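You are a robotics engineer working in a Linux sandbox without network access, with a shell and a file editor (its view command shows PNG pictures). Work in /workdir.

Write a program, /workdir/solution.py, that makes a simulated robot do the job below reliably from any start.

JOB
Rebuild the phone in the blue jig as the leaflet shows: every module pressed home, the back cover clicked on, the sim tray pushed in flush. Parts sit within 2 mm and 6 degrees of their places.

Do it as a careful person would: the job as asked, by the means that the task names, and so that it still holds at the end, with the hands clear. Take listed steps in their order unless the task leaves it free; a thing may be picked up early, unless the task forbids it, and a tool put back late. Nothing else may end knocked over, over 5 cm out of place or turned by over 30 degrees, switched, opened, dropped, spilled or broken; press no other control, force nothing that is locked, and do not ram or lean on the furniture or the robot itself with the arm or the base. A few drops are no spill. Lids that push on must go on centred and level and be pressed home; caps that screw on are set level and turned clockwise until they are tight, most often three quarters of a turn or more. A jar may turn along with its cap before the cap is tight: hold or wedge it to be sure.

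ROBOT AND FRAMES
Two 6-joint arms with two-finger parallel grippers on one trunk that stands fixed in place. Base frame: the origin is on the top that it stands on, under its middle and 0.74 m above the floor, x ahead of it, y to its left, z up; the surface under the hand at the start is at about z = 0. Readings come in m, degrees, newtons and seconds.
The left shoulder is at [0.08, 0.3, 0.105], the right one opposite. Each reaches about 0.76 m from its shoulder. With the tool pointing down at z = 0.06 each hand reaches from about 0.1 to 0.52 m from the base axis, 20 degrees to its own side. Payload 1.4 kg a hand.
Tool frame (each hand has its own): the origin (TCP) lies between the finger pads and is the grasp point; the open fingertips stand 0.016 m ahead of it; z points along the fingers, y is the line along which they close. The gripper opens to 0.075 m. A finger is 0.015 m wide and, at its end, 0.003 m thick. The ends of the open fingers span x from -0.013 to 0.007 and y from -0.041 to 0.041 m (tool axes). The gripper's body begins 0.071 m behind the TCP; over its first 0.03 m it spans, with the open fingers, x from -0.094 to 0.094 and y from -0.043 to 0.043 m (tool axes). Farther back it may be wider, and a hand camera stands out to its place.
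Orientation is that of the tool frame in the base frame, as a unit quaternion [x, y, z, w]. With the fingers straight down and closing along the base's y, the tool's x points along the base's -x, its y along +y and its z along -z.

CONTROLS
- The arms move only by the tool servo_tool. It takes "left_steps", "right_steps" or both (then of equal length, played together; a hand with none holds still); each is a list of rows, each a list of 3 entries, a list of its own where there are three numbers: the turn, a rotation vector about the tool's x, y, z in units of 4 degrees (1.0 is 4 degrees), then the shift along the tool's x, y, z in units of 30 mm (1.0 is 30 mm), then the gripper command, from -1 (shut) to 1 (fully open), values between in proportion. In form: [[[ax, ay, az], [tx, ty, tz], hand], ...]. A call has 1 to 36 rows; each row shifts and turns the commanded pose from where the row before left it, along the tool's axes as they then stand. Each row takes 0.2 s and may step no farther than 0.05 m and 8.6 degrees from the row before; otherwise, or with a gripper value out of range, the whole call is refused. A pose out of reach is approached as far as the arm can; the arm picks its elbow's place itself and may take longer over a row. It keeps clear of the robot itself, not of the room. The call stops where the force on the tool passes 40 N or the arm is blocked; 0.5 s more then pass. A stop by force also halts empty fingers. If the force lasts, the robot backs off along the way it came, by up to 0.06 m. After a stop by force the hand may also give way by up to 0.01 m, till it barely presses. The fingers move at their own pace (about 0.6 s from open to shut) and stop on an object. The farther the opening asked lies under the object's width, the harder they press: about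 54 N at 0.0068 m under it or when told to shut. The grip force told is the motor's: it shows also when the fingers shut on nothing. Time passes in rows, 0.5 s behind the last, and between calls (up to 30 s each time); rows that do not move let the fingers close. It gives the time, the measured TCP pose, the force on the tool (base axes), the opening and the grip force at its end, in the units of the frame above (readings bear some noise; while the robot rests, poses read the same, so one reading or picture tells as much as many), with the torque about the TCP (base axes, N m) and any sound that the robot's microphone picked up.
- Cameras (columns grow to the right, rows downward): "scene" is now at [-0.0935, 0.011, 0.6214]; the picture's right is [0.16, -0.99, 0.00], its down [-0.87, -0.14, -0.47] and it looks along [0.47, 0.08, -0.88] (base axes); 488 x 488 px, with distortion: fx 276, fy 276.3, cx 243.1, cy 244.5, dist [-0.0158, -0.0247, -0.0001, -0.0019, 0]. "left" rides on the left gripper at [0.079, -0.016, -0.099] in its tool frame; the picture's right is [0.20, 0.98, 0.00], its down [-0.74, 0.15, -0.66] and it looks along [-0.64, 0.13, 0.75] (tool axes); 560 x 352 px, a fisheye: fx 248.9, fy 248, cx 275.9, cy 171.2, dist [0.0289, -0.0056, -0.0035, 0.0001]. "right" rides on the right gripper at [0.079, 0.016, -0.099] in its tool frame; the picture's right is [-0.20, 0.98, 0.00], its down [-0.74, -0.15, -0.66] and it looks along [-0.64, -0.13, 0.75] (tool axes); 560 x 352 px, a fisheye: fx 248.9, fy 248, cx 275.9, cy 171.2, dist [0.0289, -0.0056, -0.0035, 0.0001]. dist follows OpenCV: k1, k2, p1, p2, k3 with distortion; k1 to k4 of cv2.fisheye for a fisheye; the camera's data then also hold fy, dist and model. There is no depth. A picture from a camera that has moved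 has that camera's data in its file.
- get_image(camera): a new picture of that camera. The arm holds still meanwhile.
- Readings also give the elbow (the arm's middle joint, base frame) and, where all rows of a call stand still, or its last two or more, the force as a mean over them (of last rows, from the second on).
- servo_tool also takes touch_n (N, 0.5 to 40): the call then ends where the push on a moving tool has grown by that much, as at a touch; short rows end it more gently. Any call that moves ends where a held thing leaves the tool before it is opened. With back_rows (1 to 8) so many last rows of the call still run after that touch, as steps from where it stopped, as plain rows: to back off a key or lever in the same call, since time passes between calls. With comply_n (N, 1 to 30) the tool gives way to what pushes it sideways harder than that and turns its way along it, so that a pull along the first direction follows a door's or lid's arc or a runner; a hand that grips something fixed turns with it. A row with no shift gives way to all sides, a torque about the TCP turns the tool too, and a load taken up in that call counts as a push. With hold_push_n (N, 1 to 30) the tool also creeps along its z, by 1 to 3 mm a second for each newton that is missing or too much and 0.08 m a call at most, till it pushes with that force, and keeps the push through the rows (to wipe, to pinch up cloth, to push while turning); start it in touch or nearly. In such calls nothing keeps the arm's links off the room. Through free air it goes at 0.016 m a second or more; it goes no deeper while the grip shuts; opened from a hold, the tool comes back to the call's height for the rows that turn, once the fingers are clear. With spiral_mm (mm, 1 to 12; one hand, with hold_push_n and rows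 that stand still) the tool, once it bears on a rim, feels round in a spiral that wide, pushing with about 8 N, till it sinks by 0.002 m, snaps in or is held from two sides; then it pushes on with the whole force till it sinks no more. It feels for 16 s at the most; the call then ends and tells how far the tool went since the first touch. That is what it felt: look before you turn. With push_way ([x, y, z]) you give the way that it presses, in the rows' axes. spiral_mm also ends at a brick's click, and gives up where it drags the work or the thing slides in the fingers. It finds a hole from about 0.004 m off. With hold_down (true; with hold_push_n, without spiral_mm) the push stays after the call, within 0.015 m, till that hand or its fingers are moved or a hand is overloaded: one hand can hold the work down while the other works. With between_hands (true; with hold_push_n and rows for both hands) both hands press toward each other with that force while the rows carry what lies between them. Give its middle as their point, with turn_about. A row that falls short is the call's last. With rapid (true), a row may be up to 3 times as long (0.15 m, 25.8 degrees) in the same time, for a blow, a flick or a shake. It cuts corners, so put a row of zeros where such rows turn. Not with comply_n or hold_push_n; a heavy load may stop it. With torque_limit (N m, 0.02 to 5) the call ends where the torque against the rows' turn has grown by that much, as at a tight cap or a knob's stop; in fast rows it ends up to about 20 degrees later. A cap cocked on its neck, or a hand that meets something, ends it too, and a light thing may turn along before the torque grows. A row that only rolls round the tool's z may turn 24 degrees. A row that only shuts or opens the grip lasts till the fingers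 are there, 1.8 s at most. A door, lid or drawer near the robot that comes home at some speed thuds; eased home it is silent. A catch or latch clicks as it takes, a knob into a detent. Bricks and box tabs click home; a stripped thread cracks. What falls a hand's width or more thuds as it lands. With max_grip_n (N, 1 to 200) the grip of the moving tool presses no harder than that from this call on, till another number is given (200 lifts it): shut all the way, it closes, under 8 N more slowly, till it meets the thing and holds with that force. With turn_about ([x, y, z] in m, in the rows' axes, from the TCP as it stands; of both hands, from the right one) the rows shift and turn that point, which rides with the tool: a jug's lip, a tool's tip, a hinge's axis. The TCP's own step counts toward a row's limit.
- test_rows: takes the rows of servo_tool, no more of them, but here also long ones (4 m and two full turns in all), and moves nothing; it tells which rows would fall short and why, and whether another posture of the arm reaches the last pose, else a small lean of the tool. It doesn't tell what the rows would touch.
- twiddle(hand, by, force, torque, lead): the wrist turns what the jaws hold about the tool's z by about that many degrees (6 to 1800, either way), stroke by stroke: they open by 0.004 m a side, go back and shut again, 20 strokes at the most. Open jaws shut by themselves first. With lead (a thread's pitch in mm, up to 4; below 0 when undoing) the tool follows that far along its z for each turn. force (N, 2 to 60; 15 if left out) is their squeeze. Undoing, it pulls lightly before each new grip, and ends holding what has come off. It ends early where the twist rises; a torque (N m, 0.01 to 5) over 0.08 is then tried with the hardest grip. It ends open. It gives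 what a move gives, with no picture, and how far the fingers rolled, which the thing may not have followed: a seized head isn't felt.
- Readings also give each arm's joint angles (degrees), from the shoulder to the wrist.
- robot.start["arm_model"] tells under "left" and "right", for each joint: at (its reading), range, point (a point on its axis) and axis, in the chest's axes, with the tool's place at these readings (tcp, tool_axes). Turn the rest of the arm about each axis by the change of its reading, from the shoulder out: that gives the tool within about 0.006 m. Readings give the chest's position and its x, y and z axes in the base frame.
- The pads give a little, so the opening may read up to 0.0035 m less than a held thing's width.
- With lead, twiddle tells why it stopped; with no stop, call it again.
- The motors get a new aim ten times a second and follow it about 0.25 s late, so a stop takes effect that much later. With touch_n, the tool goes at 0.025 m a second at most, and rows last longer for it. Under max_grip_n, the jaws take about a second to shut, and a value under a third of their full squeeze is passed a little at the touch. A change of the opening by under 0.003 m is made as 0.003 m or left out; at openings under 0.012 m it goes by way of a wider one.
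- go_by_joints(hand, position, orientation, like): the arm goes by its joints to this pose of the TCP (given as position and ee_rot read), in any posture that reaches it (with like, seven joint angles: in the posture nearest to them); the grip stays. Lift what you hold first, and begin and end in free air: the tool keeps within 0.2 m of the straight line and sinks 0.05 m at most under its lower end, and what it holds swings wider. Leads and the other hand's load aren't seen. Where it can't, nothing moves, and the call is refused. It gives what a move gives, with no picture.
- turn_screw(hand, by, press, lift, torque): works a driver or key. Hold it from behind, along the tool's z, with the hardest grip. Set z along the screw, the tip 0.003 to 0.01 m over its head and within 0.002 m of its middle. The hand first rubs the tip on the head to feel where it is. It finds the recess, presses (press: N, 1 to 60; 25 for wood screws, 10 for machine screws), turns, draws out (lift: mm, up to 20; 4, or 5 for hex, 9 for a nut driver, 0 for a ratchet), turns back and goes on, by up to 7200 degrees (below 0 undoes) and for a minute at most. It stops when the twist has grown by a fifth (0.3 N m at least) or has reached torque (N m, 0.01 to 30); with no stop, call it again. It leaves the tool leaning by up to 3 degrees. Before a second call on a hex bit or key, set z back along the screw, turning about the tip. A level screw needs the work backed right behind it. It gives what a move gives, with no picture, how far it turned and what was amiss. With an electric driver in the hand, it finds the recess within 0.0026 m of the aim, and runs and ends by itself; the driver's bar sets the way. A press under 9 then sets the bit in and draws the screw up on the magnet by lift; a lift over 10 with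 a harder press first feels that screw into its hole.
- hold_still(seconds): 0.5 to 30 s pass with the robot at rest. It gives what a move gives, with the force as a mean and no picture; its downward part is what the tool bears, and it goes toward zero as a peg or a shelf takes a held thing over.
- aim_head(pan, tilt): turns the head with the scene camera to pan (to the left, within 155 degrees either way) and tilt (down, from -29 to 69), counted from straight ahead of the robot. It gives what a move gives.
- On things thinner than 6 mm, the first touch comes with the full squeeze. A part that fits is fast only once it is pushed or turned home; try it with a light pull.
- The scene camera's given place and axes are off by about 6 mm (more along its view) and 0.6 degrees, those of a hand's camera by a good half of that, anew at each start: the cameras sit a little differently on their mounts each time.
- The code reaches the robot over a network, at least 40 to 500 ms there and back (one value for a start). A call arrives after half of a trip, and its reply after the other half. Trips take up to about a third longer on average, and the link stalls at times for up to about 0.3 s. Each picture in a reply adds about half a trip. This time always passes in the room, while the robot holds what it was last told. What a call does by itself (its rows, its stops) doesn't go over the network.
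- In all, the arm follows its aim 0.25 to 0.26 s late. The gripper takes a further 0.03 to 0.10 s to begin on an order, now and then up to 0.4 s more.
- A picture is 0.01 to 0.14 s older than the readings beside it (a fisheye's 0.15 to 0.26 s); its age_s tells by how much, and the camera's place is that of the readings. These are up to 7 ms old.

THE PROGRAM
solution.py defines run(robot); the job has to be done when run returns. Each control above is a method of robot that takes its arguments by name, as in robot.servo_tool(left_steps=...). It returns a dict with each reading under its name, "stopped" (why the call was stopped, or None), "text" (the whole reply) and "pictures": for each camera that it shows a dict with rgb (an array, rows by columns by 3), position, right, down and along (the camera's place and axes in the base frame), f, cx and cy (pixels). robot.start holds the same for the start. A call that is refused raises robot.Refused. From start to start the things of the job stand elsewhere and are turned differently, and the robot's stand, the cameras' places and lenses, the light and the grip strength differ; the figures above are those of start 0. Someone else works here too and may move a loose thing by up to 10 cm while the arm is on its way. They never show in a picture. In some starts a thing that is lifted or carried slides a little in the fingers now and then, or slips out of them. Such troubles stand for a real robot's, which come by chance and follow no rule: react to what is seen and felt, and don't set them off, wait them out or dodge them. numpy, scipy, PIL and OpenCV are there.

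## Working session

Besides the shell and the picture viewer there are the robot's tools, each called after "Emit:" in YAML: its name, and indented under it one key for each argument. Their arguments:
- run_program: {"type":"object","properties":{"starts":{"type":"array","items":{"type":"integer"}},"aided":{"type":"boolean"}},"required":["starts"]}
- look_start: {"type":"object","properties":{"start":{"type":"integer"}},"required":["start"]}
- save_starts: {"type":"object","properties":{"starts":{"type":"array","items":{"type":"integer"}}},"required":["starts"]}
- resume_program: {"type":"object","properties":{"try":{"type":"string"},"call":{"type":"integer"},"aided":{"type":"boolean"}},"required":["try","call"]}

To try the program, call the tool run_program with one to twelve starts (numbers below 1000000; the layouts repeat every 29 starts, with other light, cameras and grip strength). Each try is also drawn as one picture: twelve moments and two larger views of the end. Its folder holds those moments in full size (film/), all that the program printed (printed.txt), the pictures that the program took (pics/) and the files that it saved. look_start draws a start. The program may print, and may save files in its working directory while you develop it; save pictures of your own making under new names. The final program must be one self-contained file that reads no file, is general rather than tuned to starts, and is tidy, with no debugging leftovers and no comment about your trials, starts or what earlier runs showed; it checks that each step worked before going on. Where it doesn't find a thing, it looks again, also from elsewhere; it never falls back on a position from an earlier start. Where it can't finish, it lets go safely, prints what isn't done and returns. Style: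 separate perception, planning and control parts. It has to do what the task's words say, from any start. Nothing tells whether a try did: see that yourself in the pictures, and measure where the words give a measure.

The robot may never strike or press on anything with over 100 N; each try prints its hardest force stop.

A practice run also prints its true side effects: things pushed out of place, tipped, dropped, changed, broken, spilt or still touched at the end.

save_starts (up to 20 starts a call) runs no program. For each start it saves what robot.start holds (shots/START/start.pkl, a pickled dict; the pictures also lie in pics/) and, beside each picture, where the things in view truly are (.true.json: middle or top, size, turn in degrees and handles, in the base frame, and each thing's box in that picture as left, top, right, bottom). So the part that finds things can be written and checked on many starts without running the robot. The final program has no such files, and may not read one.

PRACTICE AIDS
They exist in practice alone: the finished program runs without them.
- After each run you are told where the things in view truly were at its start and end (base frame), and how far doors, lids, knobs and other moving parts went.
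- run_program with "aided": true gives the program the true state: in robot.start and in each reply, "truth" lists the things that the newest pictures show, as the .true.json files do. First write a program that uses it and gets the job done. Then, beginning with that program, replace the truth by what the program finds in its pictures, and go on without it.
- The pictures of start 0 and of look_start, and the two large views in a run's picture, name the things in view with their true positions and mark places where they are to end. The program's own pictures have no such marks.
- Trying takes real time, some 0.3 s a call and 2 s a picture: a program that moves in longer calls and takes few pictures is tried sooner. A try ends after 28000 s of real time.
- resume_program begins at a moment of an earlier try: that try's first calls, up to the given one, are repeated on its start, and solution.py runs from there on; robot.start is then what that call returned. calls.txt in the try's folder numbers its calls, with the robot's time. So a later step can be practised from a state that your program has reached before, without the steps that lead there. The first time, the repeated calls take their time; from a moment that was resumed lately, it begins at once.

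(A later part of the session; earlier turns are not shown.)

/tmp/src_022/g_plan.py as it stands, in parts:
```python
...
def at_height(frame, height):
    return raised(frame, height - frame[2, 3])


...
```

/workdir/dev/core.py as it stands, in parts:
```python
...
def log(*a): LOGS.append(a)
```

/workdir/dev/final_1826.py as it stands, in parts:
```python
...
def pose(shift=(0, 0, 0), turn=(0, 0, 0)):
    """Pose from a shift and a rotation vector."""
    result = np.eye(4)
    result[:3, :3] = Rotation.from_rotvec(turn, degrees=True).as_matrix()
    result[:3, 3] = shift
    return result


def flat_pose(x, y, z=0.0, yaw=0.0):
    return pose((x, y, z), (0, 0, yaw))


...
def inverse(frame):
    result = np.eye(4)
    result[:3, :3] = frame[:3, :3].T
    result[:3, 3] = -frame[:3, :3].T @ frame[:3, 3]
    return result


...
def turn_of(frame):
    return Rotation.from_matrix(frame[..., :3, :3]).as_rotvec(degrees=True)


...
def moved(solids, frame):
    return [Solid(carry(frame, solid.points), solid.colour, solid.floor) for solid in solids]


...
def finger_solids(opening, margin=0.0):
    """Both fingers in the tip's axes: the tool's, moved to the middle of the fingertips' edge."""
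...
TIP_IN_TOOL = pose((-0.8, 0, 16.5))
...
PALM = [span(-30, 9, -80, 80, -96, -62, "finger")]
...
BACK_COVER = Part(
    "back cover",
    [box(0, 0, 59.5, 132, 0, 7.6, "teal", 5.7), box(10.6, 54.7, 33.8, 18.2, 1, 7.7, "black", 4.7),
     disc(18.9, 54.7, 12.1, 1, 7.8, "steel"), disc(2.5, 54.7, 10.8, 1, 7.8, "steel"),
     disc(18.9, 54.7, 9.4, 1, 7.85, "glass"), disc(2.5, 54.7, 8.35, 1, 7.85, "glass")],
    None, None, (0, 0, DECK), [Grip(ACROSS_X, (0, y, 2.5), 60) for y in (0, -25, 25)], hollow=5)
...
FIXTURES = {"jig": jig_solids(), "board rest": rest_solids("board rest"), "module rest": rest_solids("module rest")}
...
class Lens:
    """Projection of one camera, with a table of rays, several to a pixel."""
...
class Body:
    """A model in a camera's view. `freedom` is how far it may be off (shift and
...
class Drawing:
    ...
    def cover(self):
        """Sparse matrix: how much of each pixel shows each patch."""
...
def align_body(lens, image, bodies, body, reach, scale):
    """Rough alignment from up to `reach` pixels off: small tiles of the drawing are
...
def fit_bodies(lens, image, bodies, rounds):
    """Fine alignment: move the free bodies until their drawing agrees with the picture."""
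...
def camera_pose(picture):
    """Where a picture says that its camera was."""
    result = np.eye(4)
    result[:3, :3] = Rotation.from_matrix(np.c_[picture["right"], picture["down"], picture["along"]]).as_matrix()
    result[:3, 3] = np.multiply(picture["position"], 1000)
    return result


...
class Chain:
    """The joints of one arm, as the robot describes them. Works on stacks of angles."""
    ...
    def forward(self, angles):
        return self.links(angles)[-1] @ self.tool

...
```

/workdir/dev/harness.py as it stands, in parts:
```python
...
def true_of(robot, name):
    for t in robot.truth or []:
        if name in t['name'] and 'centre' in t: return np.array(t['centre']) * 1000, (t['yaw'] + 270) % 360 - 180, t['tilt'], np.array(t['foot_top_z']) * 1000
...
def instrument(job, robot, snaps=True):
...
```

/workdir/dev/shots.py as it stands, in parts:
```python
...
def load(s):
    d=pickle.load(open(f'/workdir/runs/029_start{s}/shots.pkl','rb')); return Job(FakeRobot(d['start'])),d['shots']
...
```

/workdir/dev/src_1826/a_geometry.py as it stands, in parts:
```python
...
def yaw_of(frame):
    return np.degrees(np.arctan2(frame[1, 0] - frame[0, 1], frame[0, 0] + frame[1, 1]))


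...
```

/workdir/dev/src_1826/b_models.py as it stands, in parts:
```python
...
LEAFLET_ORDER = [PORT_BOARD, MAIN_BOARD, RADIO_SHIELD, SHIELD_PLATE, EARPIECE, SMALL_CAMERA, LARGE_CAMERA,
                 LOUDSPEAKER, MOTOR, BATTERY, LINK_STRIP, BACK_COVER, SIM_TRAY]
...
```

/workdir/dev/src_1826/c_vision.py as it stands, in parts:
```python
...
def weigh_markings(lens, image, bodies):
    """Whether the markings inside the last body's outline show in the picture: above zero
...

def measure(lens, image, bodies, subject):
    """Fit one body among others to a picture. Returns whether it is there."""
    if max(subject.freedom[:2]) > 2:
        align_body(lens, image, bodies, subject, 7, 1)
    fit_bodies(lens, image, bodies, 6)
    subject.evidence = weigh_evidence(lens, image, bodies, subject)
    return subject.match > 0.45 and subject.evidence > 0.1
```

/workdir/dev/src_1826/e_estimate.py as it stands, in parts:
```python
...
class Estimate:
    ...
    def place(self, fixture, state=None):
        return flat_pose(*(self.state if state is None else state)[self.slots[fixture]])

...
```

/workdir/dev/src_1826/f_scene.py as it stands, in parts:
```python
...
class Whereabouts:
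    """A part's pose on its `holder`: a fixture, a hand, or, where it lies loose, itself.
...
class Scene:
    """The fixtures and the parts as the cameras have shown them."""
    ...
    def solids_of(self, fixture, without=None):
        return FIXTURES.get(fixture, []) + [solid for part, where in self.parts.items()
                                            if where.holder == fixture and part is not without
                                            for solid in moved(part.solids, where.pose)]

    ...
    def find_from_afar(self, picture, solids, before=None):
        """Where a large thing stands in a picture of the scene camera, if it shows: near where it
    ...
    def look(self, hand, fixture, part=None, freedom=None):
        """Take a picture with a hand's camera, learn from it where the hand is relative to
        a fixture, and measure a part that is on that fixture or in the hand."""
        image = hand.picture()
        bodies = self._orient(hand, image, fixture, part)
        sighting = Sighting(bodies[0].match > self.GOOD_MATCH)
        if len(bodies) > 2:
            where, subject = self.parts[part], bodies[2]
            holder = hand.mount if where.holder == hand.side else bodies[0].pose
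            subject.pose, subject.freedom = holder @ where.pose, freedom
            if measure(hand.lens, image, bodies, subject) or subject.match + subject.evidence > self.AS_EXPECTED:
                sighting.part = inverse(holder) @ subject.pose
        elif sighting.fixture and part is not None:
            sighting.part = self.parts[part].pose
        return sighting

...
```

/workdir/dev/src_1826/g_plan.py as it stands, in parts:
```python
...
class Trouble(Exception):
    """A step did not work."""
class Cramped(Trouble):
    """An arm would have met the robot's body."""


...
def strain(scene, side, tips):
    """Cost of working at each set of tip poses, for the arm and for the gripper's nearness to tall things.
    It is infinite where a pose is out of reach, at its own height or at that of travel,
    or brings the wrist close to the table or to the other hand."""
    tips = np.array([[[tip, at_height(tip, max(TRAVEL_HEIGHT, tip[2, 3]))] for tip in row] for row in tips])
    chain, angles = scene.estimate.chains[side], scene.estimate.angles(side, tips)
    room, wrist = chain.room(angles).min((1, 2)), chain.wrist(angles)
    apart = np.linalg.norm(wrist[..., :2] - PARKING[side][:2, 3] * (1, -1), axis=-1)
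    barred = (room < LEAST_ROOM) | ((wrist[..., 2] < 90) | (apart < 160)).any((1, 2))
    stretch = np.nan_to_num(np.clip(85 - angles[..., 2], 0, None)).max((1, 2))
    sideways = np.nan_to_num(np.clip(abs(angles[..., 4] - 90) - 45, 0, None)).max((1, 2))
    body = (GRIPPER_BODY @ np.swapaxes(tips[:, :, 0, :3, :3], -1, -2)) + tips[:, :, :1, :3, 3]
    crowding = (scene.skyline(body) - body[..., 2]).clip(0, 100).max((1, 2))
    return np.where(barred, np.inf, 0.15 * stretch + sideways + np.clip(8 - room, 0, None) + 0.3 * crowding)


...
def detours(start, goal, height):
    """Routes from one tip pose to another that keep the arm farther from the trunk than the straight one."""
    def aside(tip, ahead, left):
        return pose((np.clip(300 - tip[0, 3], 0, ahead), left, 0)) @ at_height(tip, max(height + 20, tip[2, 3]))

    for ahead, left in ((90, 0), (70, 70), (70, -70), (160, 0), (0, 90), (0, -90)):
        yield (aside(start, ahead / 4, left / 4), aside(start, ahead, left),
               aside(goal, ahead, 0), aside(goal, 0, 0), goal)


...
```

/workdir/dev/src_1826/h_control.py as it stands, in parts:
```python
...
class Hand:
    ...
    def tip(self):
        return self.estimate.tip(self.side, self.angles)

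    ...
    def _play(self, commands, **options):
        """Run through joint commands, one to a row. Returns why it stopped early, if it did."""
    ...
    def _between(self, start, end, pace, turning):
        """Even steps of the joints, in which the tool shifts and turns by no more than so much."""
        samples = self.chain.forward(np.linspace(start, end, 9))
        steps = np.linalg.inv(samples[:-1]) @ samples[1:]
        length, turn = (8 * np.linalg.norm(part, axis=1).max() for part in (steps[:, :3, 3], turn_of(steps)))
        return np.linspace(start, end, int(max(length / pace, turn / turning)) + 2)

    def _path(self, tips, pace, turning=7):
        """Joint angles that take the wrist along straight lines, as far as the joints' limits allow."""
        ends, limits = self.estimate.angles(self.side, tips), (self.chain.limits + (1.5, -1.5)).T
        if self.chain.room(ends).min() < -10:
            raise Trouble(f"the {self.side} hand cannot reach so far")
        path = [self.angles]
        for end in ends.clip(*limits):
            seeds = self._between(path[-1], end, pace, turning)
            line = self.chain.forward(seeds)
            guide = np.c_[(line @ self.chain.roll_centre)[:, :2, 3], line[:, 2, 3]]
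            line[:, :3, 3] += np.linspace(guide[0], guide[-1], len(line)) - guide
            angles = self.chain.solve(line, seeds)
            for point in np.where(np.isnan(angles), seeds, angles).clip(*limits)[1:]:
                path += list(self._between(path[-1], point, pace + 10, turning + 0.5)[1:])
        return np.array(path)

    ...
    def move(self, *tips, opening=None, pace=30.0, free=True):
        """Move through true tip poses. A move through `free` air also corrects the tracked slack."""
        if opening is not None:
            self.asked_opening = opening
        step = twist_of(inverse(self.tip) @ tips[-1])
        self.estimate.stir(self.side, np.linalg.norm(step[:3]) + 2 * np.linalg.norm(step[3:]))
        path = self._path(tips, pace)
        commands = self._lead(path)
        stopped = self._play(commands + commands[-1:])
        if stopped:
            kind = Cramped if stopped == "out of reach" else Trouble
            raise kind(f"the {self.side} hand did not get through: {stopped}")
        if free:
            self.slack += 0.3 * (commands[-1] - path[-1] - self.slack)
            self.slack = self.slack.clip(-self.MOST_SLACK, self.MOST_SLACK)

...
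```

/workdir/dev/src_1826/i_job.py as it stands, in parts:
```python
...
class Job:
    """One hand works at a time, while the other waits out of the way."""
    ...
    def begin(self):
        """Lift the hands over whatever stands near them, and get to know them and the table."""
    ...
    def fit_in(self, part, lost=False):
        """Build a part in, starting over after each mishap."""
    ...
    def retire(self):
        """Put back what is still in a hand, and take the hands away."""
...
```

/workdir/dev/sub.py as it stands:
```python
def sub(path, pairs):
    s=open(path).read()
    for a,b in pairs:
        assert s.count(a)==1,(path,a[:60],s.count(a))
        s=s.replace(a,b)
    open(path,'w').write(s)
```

```bash
cd /workdir && cat > dev/t101.py <<'E'
import pickle, numpy as np, sys, glob
np.set_printoptions(suppress=True, linewidth=200, precision=1)
exec(open('/workdir/dev/final_1826.py').read())
d=pickle.load(open('runs/055_start20/rec.pkl','rb')); st=d['start']
seen=None
for n,(name,k,r) in enumerate(d['rec'],1):
    for t in r.get('truth') or []:
        if 'phone leaflet' in t['name'] and (t['centre'],t['yaw'],t['tilt'])!=seen: seen=(t['centre'],t['yaw'],t['tilt']); print(n,seen)
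ch=Chain(st['arm_model']['left'],st['chest position']); lens=Lens(st['pictures']['left'])
jig=flat_pose(318,20,0,0); cover=flat_pose(466,56,0,-1)
for p in (2,3,8,9,14,15,19,20):
    L=d['looks'][p]; r=d['rec'][L['call']-1][2]; im=r['pictures']['left']['rgb'].astype(np.float32)
    read=ch.forward(L['angles'])@TIP_IN_TOOL
    best=None
    for guess in (cover@inverse(L['anchor'])@L['mount'], pose((5,27,-13))@read):
        cam=guess@inverse(L['mount'])
        b=Body(FIXTURES['jig']+moved(BACK_COVER.solids,inverse(jig)@cover),inverse(cam)@jig,(15,15,15,6,6,6),(inverse(jig)@guess)[:3,3])
        bodies=[b,Body(finger_solids(75,0.3)+PALM,L['mount'],mask=True)]
        for reach,scale in ((60,3),(16,2),(6,1)): align_body(lens,im,bodies,b,reach,scale)
        fit_bodies(lens,im,bodies,6)
        if best is None or b.match>best[0]: best=(b.match,jig@inverse(b.pose)@L['mount'])
    true=best[1]; print(p,'m%.2f'%best[0],'read',read[:3,3],'true',true[:3,3],'diff',(true-read)[:3,3],'turn',turn_of(true@inverse(read)),'angles',L['angles'])
E
OMP_NUM_THREADS=1 timeout 200 python dev/t101.py
```

```text
5 ([0.624, -0.011, 0.133], -91.0, 0)
2 m0.86 read [485.3  22.4  58.2] true [471.8  60.1  23.1] diff [-13.6  37.7 -35.1] turn [ 6.9 11.9  1.7] angles [ 34.1  50.6  43.1  73.1  81.6 -55.5]
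3 m0.89 read [454.   35.4  46.6] true [469.3  53.1  48. ] diff [15.3 17.6  1.4] turn [2.2 4.9 1.5] angles [ 35.5  42.   60.6  66.6  82.8 -56.7]
8 m0.91 read [475.6   4.1  84.2] true [478.9  34.9  67.2] diff [  3.3  30.9 -17. ] turn [4.5 7.4 1.7] angles [ 39.7  49.3  40.5  74.5  91.1 -52.8]
9 m0.86 read [455.3  28.4  28. ] true [456.2  59.2  15.3] diff [  1.   30.8 -12.7] turn [5.3 8.2 1.7] angles [ 38.8  48.7  53.6  70.3  90.4 -54.3]
14 m0.90 read [442.7  16.8  73.7] true [446.5  46.9  62.1] diff [  3.8  30.1 -11.6] turn [5.  7.7 1.8] angles [ 40.7  45.6  48.7  76.   90.3 -52.5]
15 m0.86 read [460.7  23.5  24.6] true [462.4  52.8  14. ] diff [  1.7  29.3 -10.6] turn [4.9 8.  1.6] angles [ 38.7  50.3  51.5  70.2  90.  -54. ]
19 m0.91 read [440.  -10.5  75.1] true [444.   17.8  59. ] diff [  4.   28.3 -16.1] turn [4.6 8.1 1.7] angles [ 37.1  35.7  66.3  58.1  73.4 -53.7]
20 m0.86 read [460.5   6.   30.7] true [462.8  32.9  15.1] diff [  2.3  26.9 -15.6] turn [4.3 8.4 1.6] angles [ 34.   38.7  71.3  51.4  72.6 -56.9]
```

```bash
cd /workdir && cat > dev/t102.py <<'E'
import pickle, numpy as np, sys, glob, json
np.set_printoptions(suppress=True, linewidth=200, precision=1)
exec(open('/workdir/dev/final_1826.py').read())
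d=pickle.load(open('runs/055_start20/rec.pkl','rb')); st=d['start']
lens=Lens(st['pictures']['left']); mount=d['looks'][2]['mount']
jig=flat_pose(318,20,0,0); cover=flat_pose(466,56,0,-1)
def do(f):
    im=cv2.imread(f)[...,::-1].astype(np.float32); c=camera_pose(json.load(open(f[:-3]+'json'))); read=c@mount
    best=None
    for sh,tu in (((3,29,-12),(4.9,8,1.7)),((15,17,1),(2.2,4.9,1.5)),((-13,37,-35),(6.9,11.9,1.7))):
        guess=read.copy(); guess[:3,:3]=pose(turn=tu)[:3,:3]@read[:3,:3]; guess[:3,3]+=sh
        b=Body(FIXTURES['jig']+moved(BACK_COVER.solids,inverse(jig)@cover),mount@inverse(guess)@jig,(15,15,15,6,6,6),(inverse(jig)@guess)[:3,3])
        bodies=[b,Body(finger_solids(75,0.3)+PALM,mount,mask=True)]
        for reach,scale in ((60,3),(16,2),(6,1)): align_body(lens,im,bodies,b,reach,scale)
        fit_bodies(lens,im,bodies,6)
        if best is None or b.match>best[0]: best=(b.match,jig@inverse(b.pose)@mount)
        if b.match>0.8: break
    true=best[1]; print(f[-30:],'m%.2f'%best[0],'read',read[:3,3],'true',true[:3,3],'diff',(true-read)[:3,3],'turn',turn_of(true@inverse(read)))
for n in ('008','011','012','029','031','032'): do('runs/055_start20/pics/%s_left.png'%n)
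for n in ('595','603','605'): do('runs/054_start20/pics/%s_left.png'%n)
for n in (4,6,19,21):
    print(n+1, d['rec'][n][2]['text'][-330:].replace('\n',' | '))
E
OMP_NUM_THREADS=1 timeout 200 python dev/t102.py
```

```text
/055_start20/pics/008_left.png m0.86 read [482.1  26.   64. ] true [471.8  60.1  23.1] diff [-10.3  34.1 -40.9] turn [ 6.8 11.8  1.7]
/055_start20/pics/011_left.png m0.89 read [451.9  35.9  51.9] true [469.3  53.1  48. ] diff [17.4 17.2 -3.9] turn [2.5 5.2 1.6]
/055_start20/pics/012_left.png m0.87 read [450.7  36.6  50. ] true [455.8  61.5  30.6] diff [  5.1  24.9 -19.4] turn [4.4 8.2 1.6]
/055_start20/pics/029_left.png m0.91 read [471.1   6.   90.5] true [478.9  34.9  67.2] diff [  7.8  28.9 -23.3] turn [4.6 7.4 1.7]
/055_start20/pics/031_left.png m0.86 read [450.5  33.2  32.5] true [456.2  59.2  15.3] diff [  5.7  26.  -17.2] turn [4.9 7.7 1.5]
/055_start20/pics/032_left.png m0.86 read [450.5  33.4  32.4] true [455.8  59.6  14.8] diff [  5.3  26.2 -17.6] turn [4.9 7.8 1.5]
/054_start20/pics/595_left.png m0.74 read [290.8 -46.7  63.7] true [312.3 -12.7  53.2] diff [ 21.4  34.  -10.4] turn [6.8 5.1 1.9]
/054_start20/pics/603_left.png m0.63 read [487.7 -13.3  74.9] true [476.3  29.4  25.6] diff [-11.4  42.6 -49.3] turn [ 8.6 12.5  1.9]
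/054_start20/pics/605_left.png m0.68 read [504.6 -10.5  50.6] true [505.6  19.5  23.3] diff [  1.   30.  -27.3] turn [4.5 7.3 1.7]
5 pening: 0.075 | right_grip_force: 0.0 | right_joint angles: [-9.3, -23.1, 0.0, 113.5, 74.3, 87.9, -8.7] | right_elbow: [-0.022, -0.286, 0.3482] | left joints allow a turn about the tool's z of: [60.0, -30.0] | chest position: [-0.0, 0.0001, 0.1051] | chest axes: [[1.0, 0.0, 0.0], [0.0, 1.0, 0.0], [0.0, 0.0, 1.0]] | head pan, tilt: [2.4, 52.9]
7 ening: 0.075 | right_grip_force: 0.1 | right_joint angles: [-9.3, -23.1, 0.0, 113.5, 74.3, 87.9, -8.7] | right_elbow: [-0.022, -0.286, 0.3482] | left joints allow a turn about the tool's z of: [60.0, -180.0] | chest position: [-0.0, 0.0001, 0.1051] | chest axes: [[1.0, 0.0, 0.0], [0.0, 1.0, 0.0], [0.0, 0.0, 1.0]] | head pan, tilt: [2.4, 52.9]
20 ening: 0.075 | right_grip_force: 0.1 | right_joint angles: [-9.4, -23.1, 0.0, 113.6, 74.4, 87.9, -8.7] | right_elbow: [-0.023, -0.2858, 0.3479] | left joints allow a turn about the tool's z of: [60.0, -30.0] | chest position: [-0.0, 0.0001, 0.1051] | chest axes: [[1.0, 0.0, 0.0], [0.0, 1.0, 0.0], [0.0, 0.0, 1.0]] | head pan, tilt: [2.4, 52.9]
22 ning: 0.075 | right_grip_force: 0.1 | right_joint angles: [-9.4, -23.1, 0.0, 113.6, 74.4, 87.9, -8.7] | right_elbow: [-0.023, -0.2858, 0.3479] | left joints allow a turn about the tool's z of: [60.0, -180.0] | chest position: [-0.0, 0.0001, 0.1051] | chest axes: [[1.0, 0.0, 0.0], [0.0, 1.0, 0.0], [0.0, 0.0, 1.0]] | head pan, tilt: [2.4, 52.9]
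```

```bash
cd /workdir && PYTHONPATH=dev python - <<'E'
from sub import sub
sub('src/h_control.py', [
('''        """Even steps of the joints, in which the tool shifts and turns by no more than so much."""
''','''        """Even steps of the joints, in which the tool shifts, and it and the arm turn, by no more than so much."""
'''),
('''        return np.linspace(start, end, int(max(length / pace, turn / turning)) + 2)
''','''        return np.linspace(start, end, int(max(length / pace, turn / turning, *abs(end - start)[:3] / turning)) + 2)
'''),
('''            raise Trouble(f"the {self.side} hand cannot reach so far")
''','''            raise Cramped(f"the {self.side} hand cannot reach so far")
'''),
('''        """Move through true tip poses. A move through `free` air also corrects the tracked slack."""
''','''        """Move through true tip poses, and let the arm come to rest, for longer after a brisk end.
        A move through `free` air also corrects the tracked slack."""
'''),
('''        stopped = self._play(commands + commands[-1:])
''','''        briskness = abs(np.diff(path[-3:, :3], axis=0)).max()
        stopped = self._play(commands + commands[-1:] * (1 + int(briskness / 2.5)))
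'''),
])
sub('src/g_plan.py', [
('''    """An arm would have met the robot's body."""''','''    """An arm would have met the robot's body or the end of its reach."""'''),
('''    return np.where(barred, np.inf, 0.15 * stretch + sideways + np.clip(8 - room, 0, None) + 0.3 * crowding)
''','''    awkwardness = 0.15 * stretch + np.clip(stretch - 35, 0, None) + sideways + np.clip(8 - room, 0, None)
    return np.where(barred, np.inf, awkwardness + 0.3 * crowding)
'''),
('''    """Routes from one tip pose to another that keep the arm farther from the trunk than the straight one."""
    def aside(tip, ahead, left):
        return pose((np.clip(300 - tip[0, 3], 0, ahead), left, 0)) @ at_height(tip, max(height + 20, tip[2, 3]))

    for ahead, left in ((90, 0), (70, 70), (70, -70), (160, 0), (0, 90), (0, -90)):
        yield (aside(start, ahead / 4, left / 4), aside(start, ahead, left),
               aside(goal, ahead, 0), aside(goal, 0, 0), goal)
''','''    """Routes from one tip pose to another that keep nearer to the middle of the arm's reach than the straight one."""
    def aside(tip, along, left):
        return pose((np.clip(300 - tip[0, 3], -along, along), left, 0)) @ at_height(tip, max(height + 20, tip[2, 3]))

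    for along, left in ((90, 0), (70, 70), (70, -70), (160, 0), (0, 90), (0, -90)):
        yield (aside(start, along / 4, left / 4), aside(start, along, left),
               aside(goal, along, 0), aside(goal, 0, 0), goal)
'''),
])
sub('src/c_vision.py', [
('''def measure(lens, image, bodies, subject):''','''def is_reversed(lens, image, body, others):
    """Whether a body's markings show clearly better with the body turned end for end."""
    turned = Body(body.solids, body.pose @ flat_pose(0, 0, 0, 180))
    log("ENDS", round(weigh_markings(lens, image, [*others, turned]), 2), round(weigh_markings(lens, image, [*others, body]), 2))
    return weigh_markings(lens, image, [*others, turned]) > weigh_markings(lens, image, [*others, body]) + 0.3


def measure(lens, image, bodies, subject):'''),
])
sub('src/f_scene.py', [
('''        elif sighting.fixture and part is not None:
''','''        elif sighting.fixture and part is not None and not is_reversed(hand.lens, image, bodies[0], bodies[1:]):
'''),
])
E
cat dev/core.py | head -20; cat > dev/exp27.py <<'E'
ATTEMPTS = 2
def main(robot):
    job = Job(robot); instrument(job, robot)
    try:
        job.begin()
        job.fit_in(BACK_COVER)
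        log('RESULT', true_of(robot, 'back cover'), true_of(robot, 'phone frame'))
    except (Trouble, robot.Refused) as t:
        log('STOPPED', t); print('STOPPED', t)
    job.retire()
E
./build.sh exp27
cat > dev/t103.py <<'E'
from core import *
import glob, json, sys, pickle
class Fake:
    def __init__(s, p): s.start = {'pictures': {'scene': p}}
seen=set(); files=[]
for f in sorted(glob.glob('/workdir/runs/*/pics/004_scene.png'))[::-1]:
    n=f.split('_start')[1].split('/')[0]
    if n not in seen: seen.add(n); files.append(f)
files.sort(key=lambda f: '054_start27' not in f)
for f in files[:int(sys.argv[1])]:
    p=json.load(open(f[:-3]+'json')); p['rgb']=cv2.imread(f)[...,::-1].copy(); p.setdefault('model','plain')
    S=Scene(Fake(p),None); image=p['rgb'].astype(np.float32); cam=camera_pose(p); row=[]
    for name in (*FIXTURES,'back cover'):
        solids=S.solids_of(name); place=S.find_from_afar(p,solids)
        if place is None: row.append(name[:3]+' none'); continue
        out=[]
        for turn in (0,180):
            b=Body(solids,inverse(cam)@place@flat_pose(0,0,0,turn),(8,8,.5,.1,.1,5)); fit_bodies(S.lens,image,[b],4)
            out+=[b.match,weigh_markings(S.lens,image,[b])]
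        row.append('%s %4.0f m %.2f %.2f k %5.2f %5.2f'%(name[:3],yaw_of(place),out[0],out[2],out[1],out[3]))
    print(f.split('/')[3][:12],' | '.join(row),flush=True)
E
cd dev && (OMP_NUM_THREADS=1 nohup python t103.py 45 > o1.txt 2>&1 &); sleep 12; cat o1.txt
```

```text
import sys,os,glob,time
sys.path.insert(0,'/workdir/dev')
from view import *
import numpy as np
np.set_printoptions(suppress=True,linewidth=200,precision=2)
for f in sorted(glob.glob('/workdir/src/*.py')): exec(compile(open(f).read(),f,'exec'))
def campose(pic):
    T=np.eye(4); R=np.c_[pic['right'],pic['down'],pic['along']]
    T[:3,:3]=Rotation.from_matrix(R).as_matrix(); T[:3,3]=np.array(pic['position'])*1000
    return T
def ortho(lens,img,T,xr,yr,z,k=8):
    # T: cam<-body ; picture with +X up and +Y left
    X,Y=np.meshgrid(np.arange(xr[1],xr[0],-1/k),np.arange(yr[1],yr[0],-1/k),indexing='ij')
    uv=lens.project(carry(T,np.stack([X,Y,np.full_like(X,z)],-1))).astype(np.float32)
    return cv2.remap(img,uv[...,0],uv[...,1],cv2.INTER_CUBIC)
def grid(im,xr,yr,k,step=10,alpha=0.35):
    im=np.ascontiguousarray(np.clip(im,0,255).astype(np.uint8)); o=im.copy()
    for x in range(int(np.ceil(xr[0]/step))*step,int(xr[1])+1,step):
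        r=int(round((xr[1]-x)*k)); cv2.line(o,(0,r),(im.shape[1],r),(255,255,0),1); cv2.putText(im,str(x),(2,r-2),0,0.45,(255,0,0),1)
    for y in range(int(np.ceil(yr[0]/step))*step,int(yr[1])+1,step):
054_start27 jig    0 m 0.71 0.66 k  0.31  0.34 | boa   -2 m 0.74 0.48 k  0.40 -0.27 | mod   13 m 0.73 0.45 k  0.24 -0.29 | bac  116 m 0.76 0.64 k -0.30 -0.17
055_start20 jig    1 m 0.87 0.78 k  0.53  0.44 | boa  -25 m 0.86 0.55 k  0.43 -0.27 | mod   -7 m 0.78 0.41 k  0.40 -0.25 | bac   -0 m 0.91 0.88 k  0.43 -0.32
054_start28 jig    0 m 0.87 0.80 k  0.51  0.43 | boa  -17 m 0.88 0.57 k  0.44 -0.26 | mod   30 m 0.85 0.44 k  0.39 -0.30 | bac   -4 m 0.90 0.88 k  0.41 -0.30
```

Emit:
run_program:
  starts: [20,27]
  aided: true

```text
start 20: the program ran to its end; ended at 92 s after 59 calls; force stops 0; side effects: none; picture: runs/056_start20/film.png
truly, at the start (base frame, m): earpiece middle [0.301, 0.188, 0.017], turned -116.0 degrees; vibration motor middle [0.42, -0.17, 0.017], turned -98.0 degrees; phone battery middle [0.364, -0.137, 0.017], turned -98.0 degrees; loaded sim tray middle [0.237, 0.19, 0.015], turned -116.0 degrees; main board middle [0.22, 0.263, 0.016], turned -116.0 degrees; shield plate middle [0.186, 0.215, 0.015], turned -116.0 degrees; radio shield middle [0.284, 0.154, 0.015], turned -116.0 degrees; large camera middle [0.279, 0.241, 0.018], turned -116.0 degrees; small camera middle [0.317, 0.223, 0.018], turned -116.0 degrees; port board middle [0.356, -0.202, 0.016], turned -98.0 degrees; loudspeaker middle [0.415, -0.21, 0.017], turned -98.0 degrees; link strip middle [0.467, -0.171, 0.017], turned -98.0 degrees; back cover middle [0.466, 0.056, 0.004], turned -91.0 degrees; thumb nut middle [0.418, 0.39, 0.015],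 turned 90.0 degrees; beeper middle [0.362, 0.394, 0.014], turned -90.0 degrees; coin battery middle [0.332, 0.394, 0.016], turned -90.0 degrees
truly, at the end (base frame, m): vibration motor middle [0.42, -0.17, 0.017], turned -98.0 degrees; phone battery middle [0.364, -0.137, 0.017], turned -98.0 degrees; loaded sim tray middle [0.237, 0.19, 0.015], turned -116.0 degrees; main board middle [0.22, 0.263, 0.016], turned -116.0 degrees; shield plate middle [0.186, 0.215, 0.015], turned -116.0 degrees; radio shield middle [0.284, 0.154, 0.015], turned -116.0 degrees; port board middle [0.356, -0.202, 0.016], turned -98.0 degrees; loudspeaker middle [0.415, -0.21, 0.017], turned -98.0 degrees; link strip middle [0.467, -0.171, 0.017], turned -98.0 degrees; back cover middle [0.318, 0.02, 0.031], turned -90.0 degrees; socket clamp middle [0.272, 0.408, 0.016], turned -90.0 degrees; coin battery middle [0.332, 0.394, 0.016], turned -90.0 degrees; beeper middle [0.362, 0.394, 0.014], turned -90.0 degrees; chip rest middle [0.308, 0.44, 0.01], turned -90.0 degrees; board rest middle [0.247, 0.216, 0.008], turned -116.0 degrees; hard disk middle [0.36, 0.47, 0.056], turned 0.0 degrees

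start 27: the program ran to its end; ended at 121 s after 58 calls; force stops 0; side effects: none; picture: runs/056_start27/film.png
truly, at the start (base frame, m): earpiece middle [0.292, 0.24, 0.017], turned -93.0 degrees; vibration motor middle [0.283, -0.154, 0.017], turned -77.0 degrees; phone battery middle [0.219, -0.142, 0.017], turned -77.0 degrees; loaded sim tray middle [0.233, 0.217, 0.015], turned -93.0 degrees; main board middle [0.189, 0.278, 0.016], turned -93.0 degrees; shield plate middle [0.176, 0.221, 0.015], turned -93.0 degrees; radio shield middle [0.29, 0.202, 0.015], turned -93.0 degrees; large camera middle [0.252, 0.28, 0.018], turned -93.0 degrees; small camera middle [0.294, 0.278, 0.018], turned -93.0 degrees; port board middle [0.234, -0.206, 0.016], turned -77.0 degrees; loudspeaker middle [0.292, -0.193, 0.017], turned -77.0 degrees; link strip middle [0.326, -0.138, 0.017], turned -77.0 degrees; back cover middle [0.141, 0.095, 0.004], turned -154.0 degrees; thumb nut middle [0.428, 0.39, 0.015], turned 90.0 degrees; thumb nut middle [0.368, 0.39, 0.015], turned 90.0 degrees; beeper middle [0.312, 0.394, 0.014], turned -90.0 degrees
truly, at the end (base frame, m): earpiece middle [0.292, 0.24, 0.017], turned -93.0 degrees; vibration motor middle [0.283, -0.154, 0.017], turned -77.0 degrees; phone battery middle [0.219, -0.142, 0.017], turned -77.0 degrees; loaded sim tray middle [0.233, 0.217, 0.015], turned -93.0 degrees; main board middle [0.189, 0.278, 0.016], turned -93.0 degrees; shield plate middle [0.176, 0.221, 0.015], turned -93.0 degrees; radio shield middle [0.29, 0.202, 0.015], turned -93.0 degrees; large camera middle [0.252, 0.28, 0.018], turned -93.0 degrees; port board middle [0.234, -0.206, 0.016], turned -77.0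 degrees; loudspeaker middle [0.292, -0.193, 0.017], turned -77.0 degrees; link strip middle [0.326, -0.138, 0.017], turned -77.0 degrees; back cover middle [0.268, 0.02, 0.031], turned -90.0 degrees; coin battery middle [0.282, 0.394, 0.016], turned -90.0 degrees; socket clamp middle [0.222, 0.408, 0.016], turned -90.0 degrees; beeper middle [0.312, 0.394, 0.014], turned -90.0 degrees; board rest middle [0.232, 0.245, 0.008], turned -93.0 degrees
Trouble with the back cover: the back cover is not where it was
```

```bash
cd /workdir; grep -hE "^L|ENDS|TROUB|pick" runs/056_start2[07]/log.txt | cut -c1-110 | head -40; cut -c1-52,128-180 dev/o1.txt
```

```text
== @4 pick back cover left yaw -90 pitch 15 cost 17.1 wall 26
ENDS -0.3 0.48
L2 bac m0.88 s3.9 jump [-25.8  17.9 -10.1] tip [-7.6 11.6 38.8] TRUE [466.  56.   4.] -1 tilt 0
ENDS -0.3 0.46
L3 bac m0.87 s2.2 jump [1.7 0.6 0. ] tip [ 3.2 -2.  16.3] TRUE [466.  56.   4.] -1 tilt 0
ENDS -0.3 0.48
L4 bac m0.87 s1.9 jump [1.4 0.4 0.2] tip [0.7 0.8 4.2] TRUE [466.  56.   4.] -1 tilt 0
ENDS -0.3 0.5
L5 bac m0.89 s1.0 jump [-0.1 -0.6  0.3] tip [-0.5 -0.5  4.3] TRUE [466.  56.   4.] -1 tilt 0
L6 jig m0.76 s4.3 jump [ 0.6  1.7 -3.2] tip [15.7 -9.4 41.9] | m0.81 e0.75 px7366 rel [15.1 -8.4  7.4  2.6  0.
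L7 jig m0.88 s3.2 jump [ 1.3 -1.2  0.8] tip [ 0.3 -2.6 44.9] | m0.88 e0.72 px7408 rel [ 0.2 -1.6 11.3  0.6  0.
L8 jig m0.88 s0.8 jump [0.2 0.2 0.1] tip [ 0.6 -1.4 43. ] | m0.88 e0.71 px7407 rel [ 0.5 -0.4  9.6  0.2 -0.1  
L9 jig m0.88 s0.7 jump [-0.1 -0.2  0.2] tip [ 0.1 -1.7 42. ] | m0.88 e0.70 px7410 rel [-0.  -0.6  8.7  0.   0.
L10 jig m0.84 s1.8 jump [0.2 0.  0.1] tip [ 0.4 -1.9 54.8] | m0.90 e0.60 px6866 rel [-0.5  0.5  2.3  0.9 -0.6 
L11 jig m0.86 s4.4 jump [ 0.4 -0.7 -1.2] tip [ 0.9 -4.8 41.6]
L12 jig m0.86 s0.9 jump [-0.2  0.1  0.1] tip [-0.2 -4.3 42.1]
== @4 pick back cover left yaw -90 pitch 0 cost 0.0 wall 25
ENDS 0.56 -0.3
L2 bac m0.83 s1.3 jump [-2.7 10.9 -4.1] tip [ 8.9 -1.6 46. ] TRUE [141.  95.   4.] -64 tilt 0
TROUBLE back cover the back cover is not where it was
== @19 pick back cover left yaw -90 pitch 0 cost 0.0 wall 135
ENDS -0.3 0.64
L7 bac m0.94 s2.9 jump [ 0.2  0.3 -0.7] tip [ 1.2  0.5 51.7] TRUE [141.  95.   4.] -64 tilt 0
ENDS -0.3 0.64
L8 bac m0.93 s2.5 jump [-0.3 -0.5 -0.2] tip [ 0.3 -0.4 13.8] TRUE [141.  95.   4.] -64 tilt 0
ENDS -0.3 0.64
L9 bac m0.94 s2.3 jump [-0.5  0.2 -0.3] tip [-0.7 -0.1  2.5] TRUE [141.  95.   4.] -64 tilt 0
L10 jig m0.79 s2.1 jump [ 2.1  1.9 -0.1] tip [ 2.5  2.6 46.6] | m0.80 e0.60 px5700 rel [ 2.5  2.7 15.6  0.4 -0
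L11 jig m0.79 s1.6 jump [ 0.1 -0.6 -0.3] tip [-0.1 -0.5 40.2] | m0.82 e0.61 px5738 rel [-0.3 -0.7  7.6  1.5 -0
L12 jig m0.77 s1.8 jump [-0.2  0.3  0.1] tip [-0.1 -0.3 38.4] | m0.83 e0.57 px5684 rel [-0.2 -0.6  6.5  0.9  0
L13 jig m0.81 s1.0 jump [-0.3 -0.4 -0.1] tip [ 0.3 -0.4 50.7] | m0.78 e0.50 px6135 rel [-0.5  0.1  2.1  0.4  0
L14 jig m0.81 s2.6 jump [ 0.5  0.5 -0.9] tip [ 1.   0.6 39.8]
L15 jig m0.83 s1.7 jump [-0.1  0.1 -0.3] tip [-0.4 -0.1 39.8]
054_start27 jig    0 m 0.71 0.66 k  0.31  0.34 | boa 116 m 0.76 0.64 k -0.30 -0.17
055_start20 jig    1 m 0.87 0.78 k  0.53  0.44 | boa  -0 m 0.91 0.88 k  0.43 -0.32
054_start28 jig    0 m 0.87 0.80 k  0.51  0.43 | boa  -4 m 0.90 0.88 k  0.41 -0.30
054_start26 jig   -1 m 0.89 0.83 k  0.52  0.46 | boa   4 m 0.92 0.88 k  0.44 -0.30
054_start25 jig   -1 m 0.85 0.79 k  0.49  0.44 | boa  -4 m 0.91 0.89 k  0.45 -0.29
054_start24 jig    0 m 0.87 0.78 k  0.54  0.45 | boa -11 m 0.92 0.89 k  0.42 -0.28
054_start23 jig   -0 m 0.89 0.82 k  0.53  0.47 | boa-166 m 0.89 0.88 k  0.41 -0.30
054_start22 jig    0 m 0.88 0.81 k  0.52  0.44 | boa-139 m 0.89 0.85 k  0.53 -0.30
054_start21 jig    0 m 0.89 0.80 k  0.51  0.43 | boa-157 m 0.86 0.80 k  0.14 -0.31
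050_start280 jig    0 m 0.88 0.80 k  0.48  0.36 | bo  122 m 0.81 0.78 k  0.38 -0.29
050_start279 jig    0 m 0.89 0.83 k  0.50  0.45 | bo  105 m 0.83 0.77 k  0.35 -0.30
050_start278 jig   -0 m 0.89 0.81 k  0.52  0.42 | bo  -40 m 0.90 0.87 k  0.51 -0.28
050_start277 jig    0 m 0.86 0.78 k  0.53  0.42 | bo  -98 m 0.86 0.62 k  0.22 -0.29
050_start276 jig    0 m 0.86 0.81 k  0.49  0.44 | bo  -84 m 0.84 0.79 k  0.28 -0.31
050_start275 jig   -1 m 0.90 0.82 k  0.53  0.46 | bo -127 m 0.84 0.81 k  0.56 -0.29
049_start274 jig   -0 m 0.89 0.81 k  0.50  0.43 | bo   15 m 0.91 0.88 k  0.50 -0.30
049_start273 jig   -1 m 0.90 0.83 k  0.54  0.46 | bo   10 m 0.93 0.90 k  0.38 -0.29
049_start272 jig    1 m 0.82 0.76 k  0.52  0.44 | bo  110 m 0.78 0.74 k  0.37 -0.29
049_start271 jig    0 m 0.87 0.80 k  0.49  0.44 | bo  177 m 0.88 0.88 k  0.22 -0.28
049_start270 jig    0 m 0.81 0.73 k  0.52  0.45 | bo   94 m 0.77 0.69 k  0.45 -0.28
049_start269 jig    0 m 0.89 0.82 k  0.50  0.44 | bo  159 m 0.86 0.81 k  0.36 -0.30
048_start268 jig   -0 m 0.87 0.81 k  0.54  0.46 | bo  144 m 0.89 0.86 k  0.41 -0.30
048_start267 jig    1 m 0.86 0.79 k  0.50  0.42 | bo    8 m 0.89 0.87 k  0.41 -0.30
048_start266 jig    1 m 0.85 0.79 k  0.49  0.42 | bo  177 m 0.91 0.90 k  0.39 -0.29
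048_start265 jig    0 m 0.84 0.76 k  0.49  0.40 | bo  167 m 0.85 0.86 k  0.35 -0.29
048_start264 jig    0 m 0.88 0.81 k  0.53  0.45 | bo    6 m 0.88 0.77 k  0.12 -0.30
048_start263 jig   -0 m 0.87 0.78 k  0.54  0.43 | bo  150 m 0.82 0.82 k  0.30 -0.29
048_start262 jig    0 m 0.89 0.81 k  0.53  0.44 | bo    2 m 0.92 0.90 k  0.47 -0.27
048_start261 jig   -1 m 0.86 0.78 k  0.49  0.36 | bo  174 m 0.90 0.90 k  0.40 -0.29
047_start251 jig   -0 m 0.84 0.79 k  0.49  0.40 | bo  121 m 0.79 0.75 k  0.38 -0.28
047_start250 jig    0 m 0.87 0.80 k  0.51  0.45 | bo  104 m 0.78 0.69 k  0.28 -0.31
047_start249 jig    1 m 0.86 0.78 k  0.51  0.43 | bo  -39 m 0.89 0.86 k  0.52 -0.29
047_start248 jig   -1 m 0.90 0.82 k  0.51  0.42 | bo  -99 m 0.87 0.65 k  0.15 -0.30
047_start247 jig    1 m 0.85 0.79 k  0.48  0.44 | bo  -84 m 0.84 0.77 k  0.44 -0.30
047_start246 jig   -0 m 0.86 0.80 k  0.50  0.45 | bo -127 m 0.83 0.79 k  0.51 -0.30
047_start245 jig   -0 m 0.89 0.83 k  0.53  0.46 | bo   16 m 0.91 0.88 k  0.44 -0.31
047_start244 jig   -0 m 0.84 0.76 k  0.49  0.42 | bo   10 m 0.89 0.87 k  0.46 -0.29
046_start243 jig    0 m 0.77 0.70 k  0.49  0.41 | bo  109 m 0.72 0.69 k  0.35 -0.28
046_start242 jig   -0 m 0.82 0.77 k  0.48  0.42 | bo  177 m 0.90 0.89 k  0.37 -0.26
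046_start241 jig   -0 m 0.84 0.76 k  0.52  0.45 | bo   94 m 0.81 0.75 k  0.44 -0.28
046_start240 jig   -0 m 0.86 0.77 k  0.56  0.45 | bo  159 m 0.84 0.75 k  0.39 -0.30
046_start239 jig   -0 m 0.83 0.77 k  0.53  0.46 | bo  144 m 0.88 0.85 k  0.47 -0.28
046_start238 jig   -0 m 0.85 0.79 k  0.50  0.41 | bo    7 m 0.90 0.89 k  0.20 -0.28
046_start237 jig    0 m 0.86 0.80 k  0.51  0.46 | bo  177 m 0.89 0.88 k  0.36 -0.29
046_start236 jig   -0 m 0.90 0.83 k  0.50  0.44 | bo  166 m 0.88 0.89 k  0.28 -0.30
```

```bash
cd /workdir/dev && cat > t104.py <<'E'
from core import *
import pickle, sys
def log(*a): pass
for run in sys.argv[1:]:
    d=pickle.load(open(run+'/rec.pkl','rb')); st=d['start']; done=set(); row=[]
    for p,L in sorted(d['looks'].items()):
        f=L['fixture']
        if f in done or f not in (*FIXTURES,'back cover'): continue
        done.add(f); side=L['side']; lens=Lens(st['pictures'][side]); im=d['rec'][L['call']-1][2]['pictures'][side]['rgb'].astype(np.float32)
        S=Scene.__new__(Scene); S.parts={q:Whereabouts(**L['parts'][q.name]) for q in LEAFLET_ORDER}
        others=[Body(finger_solids(L['opening'],0.3)+PALM,L['mount'],mask=True)]+[Body(q.solids,L['mount']@w.pose) for q,w in S.parts.items() if w.holder==side]
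        out=[]
        for turn in (0,180):
            b=Body(S.solids_of(f),L['anchor']@flat_pose(0,0,0,turn),(2,2,2,1,1,1)); fit_bodies(lens,im,[b]+others,3)
            out+=[b.match,weigh_markings(lens,im,others+[b])]
        row.append('%s m %.2f %.2f k %5.2f %5.2f'%(f[:3],out[0],out[2],out[1],out[3]))
    print(run[-3:],' | '.join(row),flush=True)
E
(OMP_NUM_THREADS=1 python t104.py $(ls -d ../runs/046_* | head -6) > o1.txt &  OMP_NUM_THREADS=1 python t104.py $(ls -d ../runs/046_* | tail -6) ../runs/056_start27 > o2.txt; wait); cat o1.txt o2.txt
```

```text
232 mod m 0.88 0.56 k  0.31 -0.32 | jig m 0.86 0.77 k  0.44  0.03 | boa m 0.87 0.65 k  0.27 -0.28 | bac m 0.93 0.86 k  0.61 -0.30
233 mod m 0.90 0.62 k  0.27 -0.32 | jig m 0.88 0.81 k  0.44  0.10 | boa m 0.88 0.78 k  0.28 -0.28 | bac m 0.86 0.83 k  0.53 -0.30
234 mod m 0.89 0.63 k  0.28 -0.31 | jig m 0.86 0.73 k  0.45  0.02 | boa m 0.87 0.67 k  0.28 -0.28 | bac m 0.76 0.88 k  0.50 -0.30
235 mod m 0.87 0.62 k  0.26 -0.33 | jig m 0.86 0.75 k  0.44  0.06 | boa m 0.87 0.73 k  0.27 -0.28 | bac m 0.90 0.84 k  0.62 -0.30
236 mod m 0.90 0.61 k  0.35 -0.32 | jig m 0.86 0.72 k  0.47  0.00 | boa m 0.87 0.70 k  0.31 -0.29 | bac m 0.89 0.85 k  0.64 -0.30
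237 mod m 0.89 0.62 k  0.28 -0.32 | jig m 0.86 0.75 k  0.45  0.02 | boa m 0.89 0.70 k  0.25 -0.27 | bac m 0.91 0.89 k  0.63 -0.30
238 mod m 0.90 0.61 k  0.29 -0.33 | jig m 0.89 0.77 k  0.44  0.02 | boa m 0.89 0.72 k  0.31 -0.29 | bac m 0.89 0.80 k  0.55 -0.30
239 mod m 0.88 0.62 k  0.28 -0.31 | jig m 0.88 0.77 k  0.46  0.08 | boa m 0.89 0.61 k  0.20 -0.28 | bac m 0.95 0.83 k  0.65 -0.30
240 mod m 0.90 0.56 k  0.33 -0.33 | jig m 0.87 0.74 k  0.49  0.04 | boa m 0.89 0.68 k  0.30 -0.28 | bac m 0.95 0.86 k  0.64 -0.30
241 mod m 0.89 0.60 k  0.28 -0.32 | jig m 0.89 0.82 k  0.40  0.07 | boa m 0.88 0.65 k  0.24 -0.27 | bac m 0.94 0.84 k  0.64 -0.30
242 mod m 0.90 0.64 k  0.29 -0.32 | jig m 0.90 0.79 k  0.43  0.05 | boa m 0.89 0.70 k  0.28 -0.29 | bac m 0.95 0.89 k  0.64 -0.30
243 mod m 0.89 0.61 k  0.25 -0.32 | jig m 0.88 0.80 k  0.43  0.09 | boa m 0.88 0.70 k  0.29 -0.28 | bac m 0.95 0.86 k  0.65 -0.30
t27 bac m 0.83 0.91 k -0.30  0.60 | jig m 0.79 0.79 k  0.36  0.36
```

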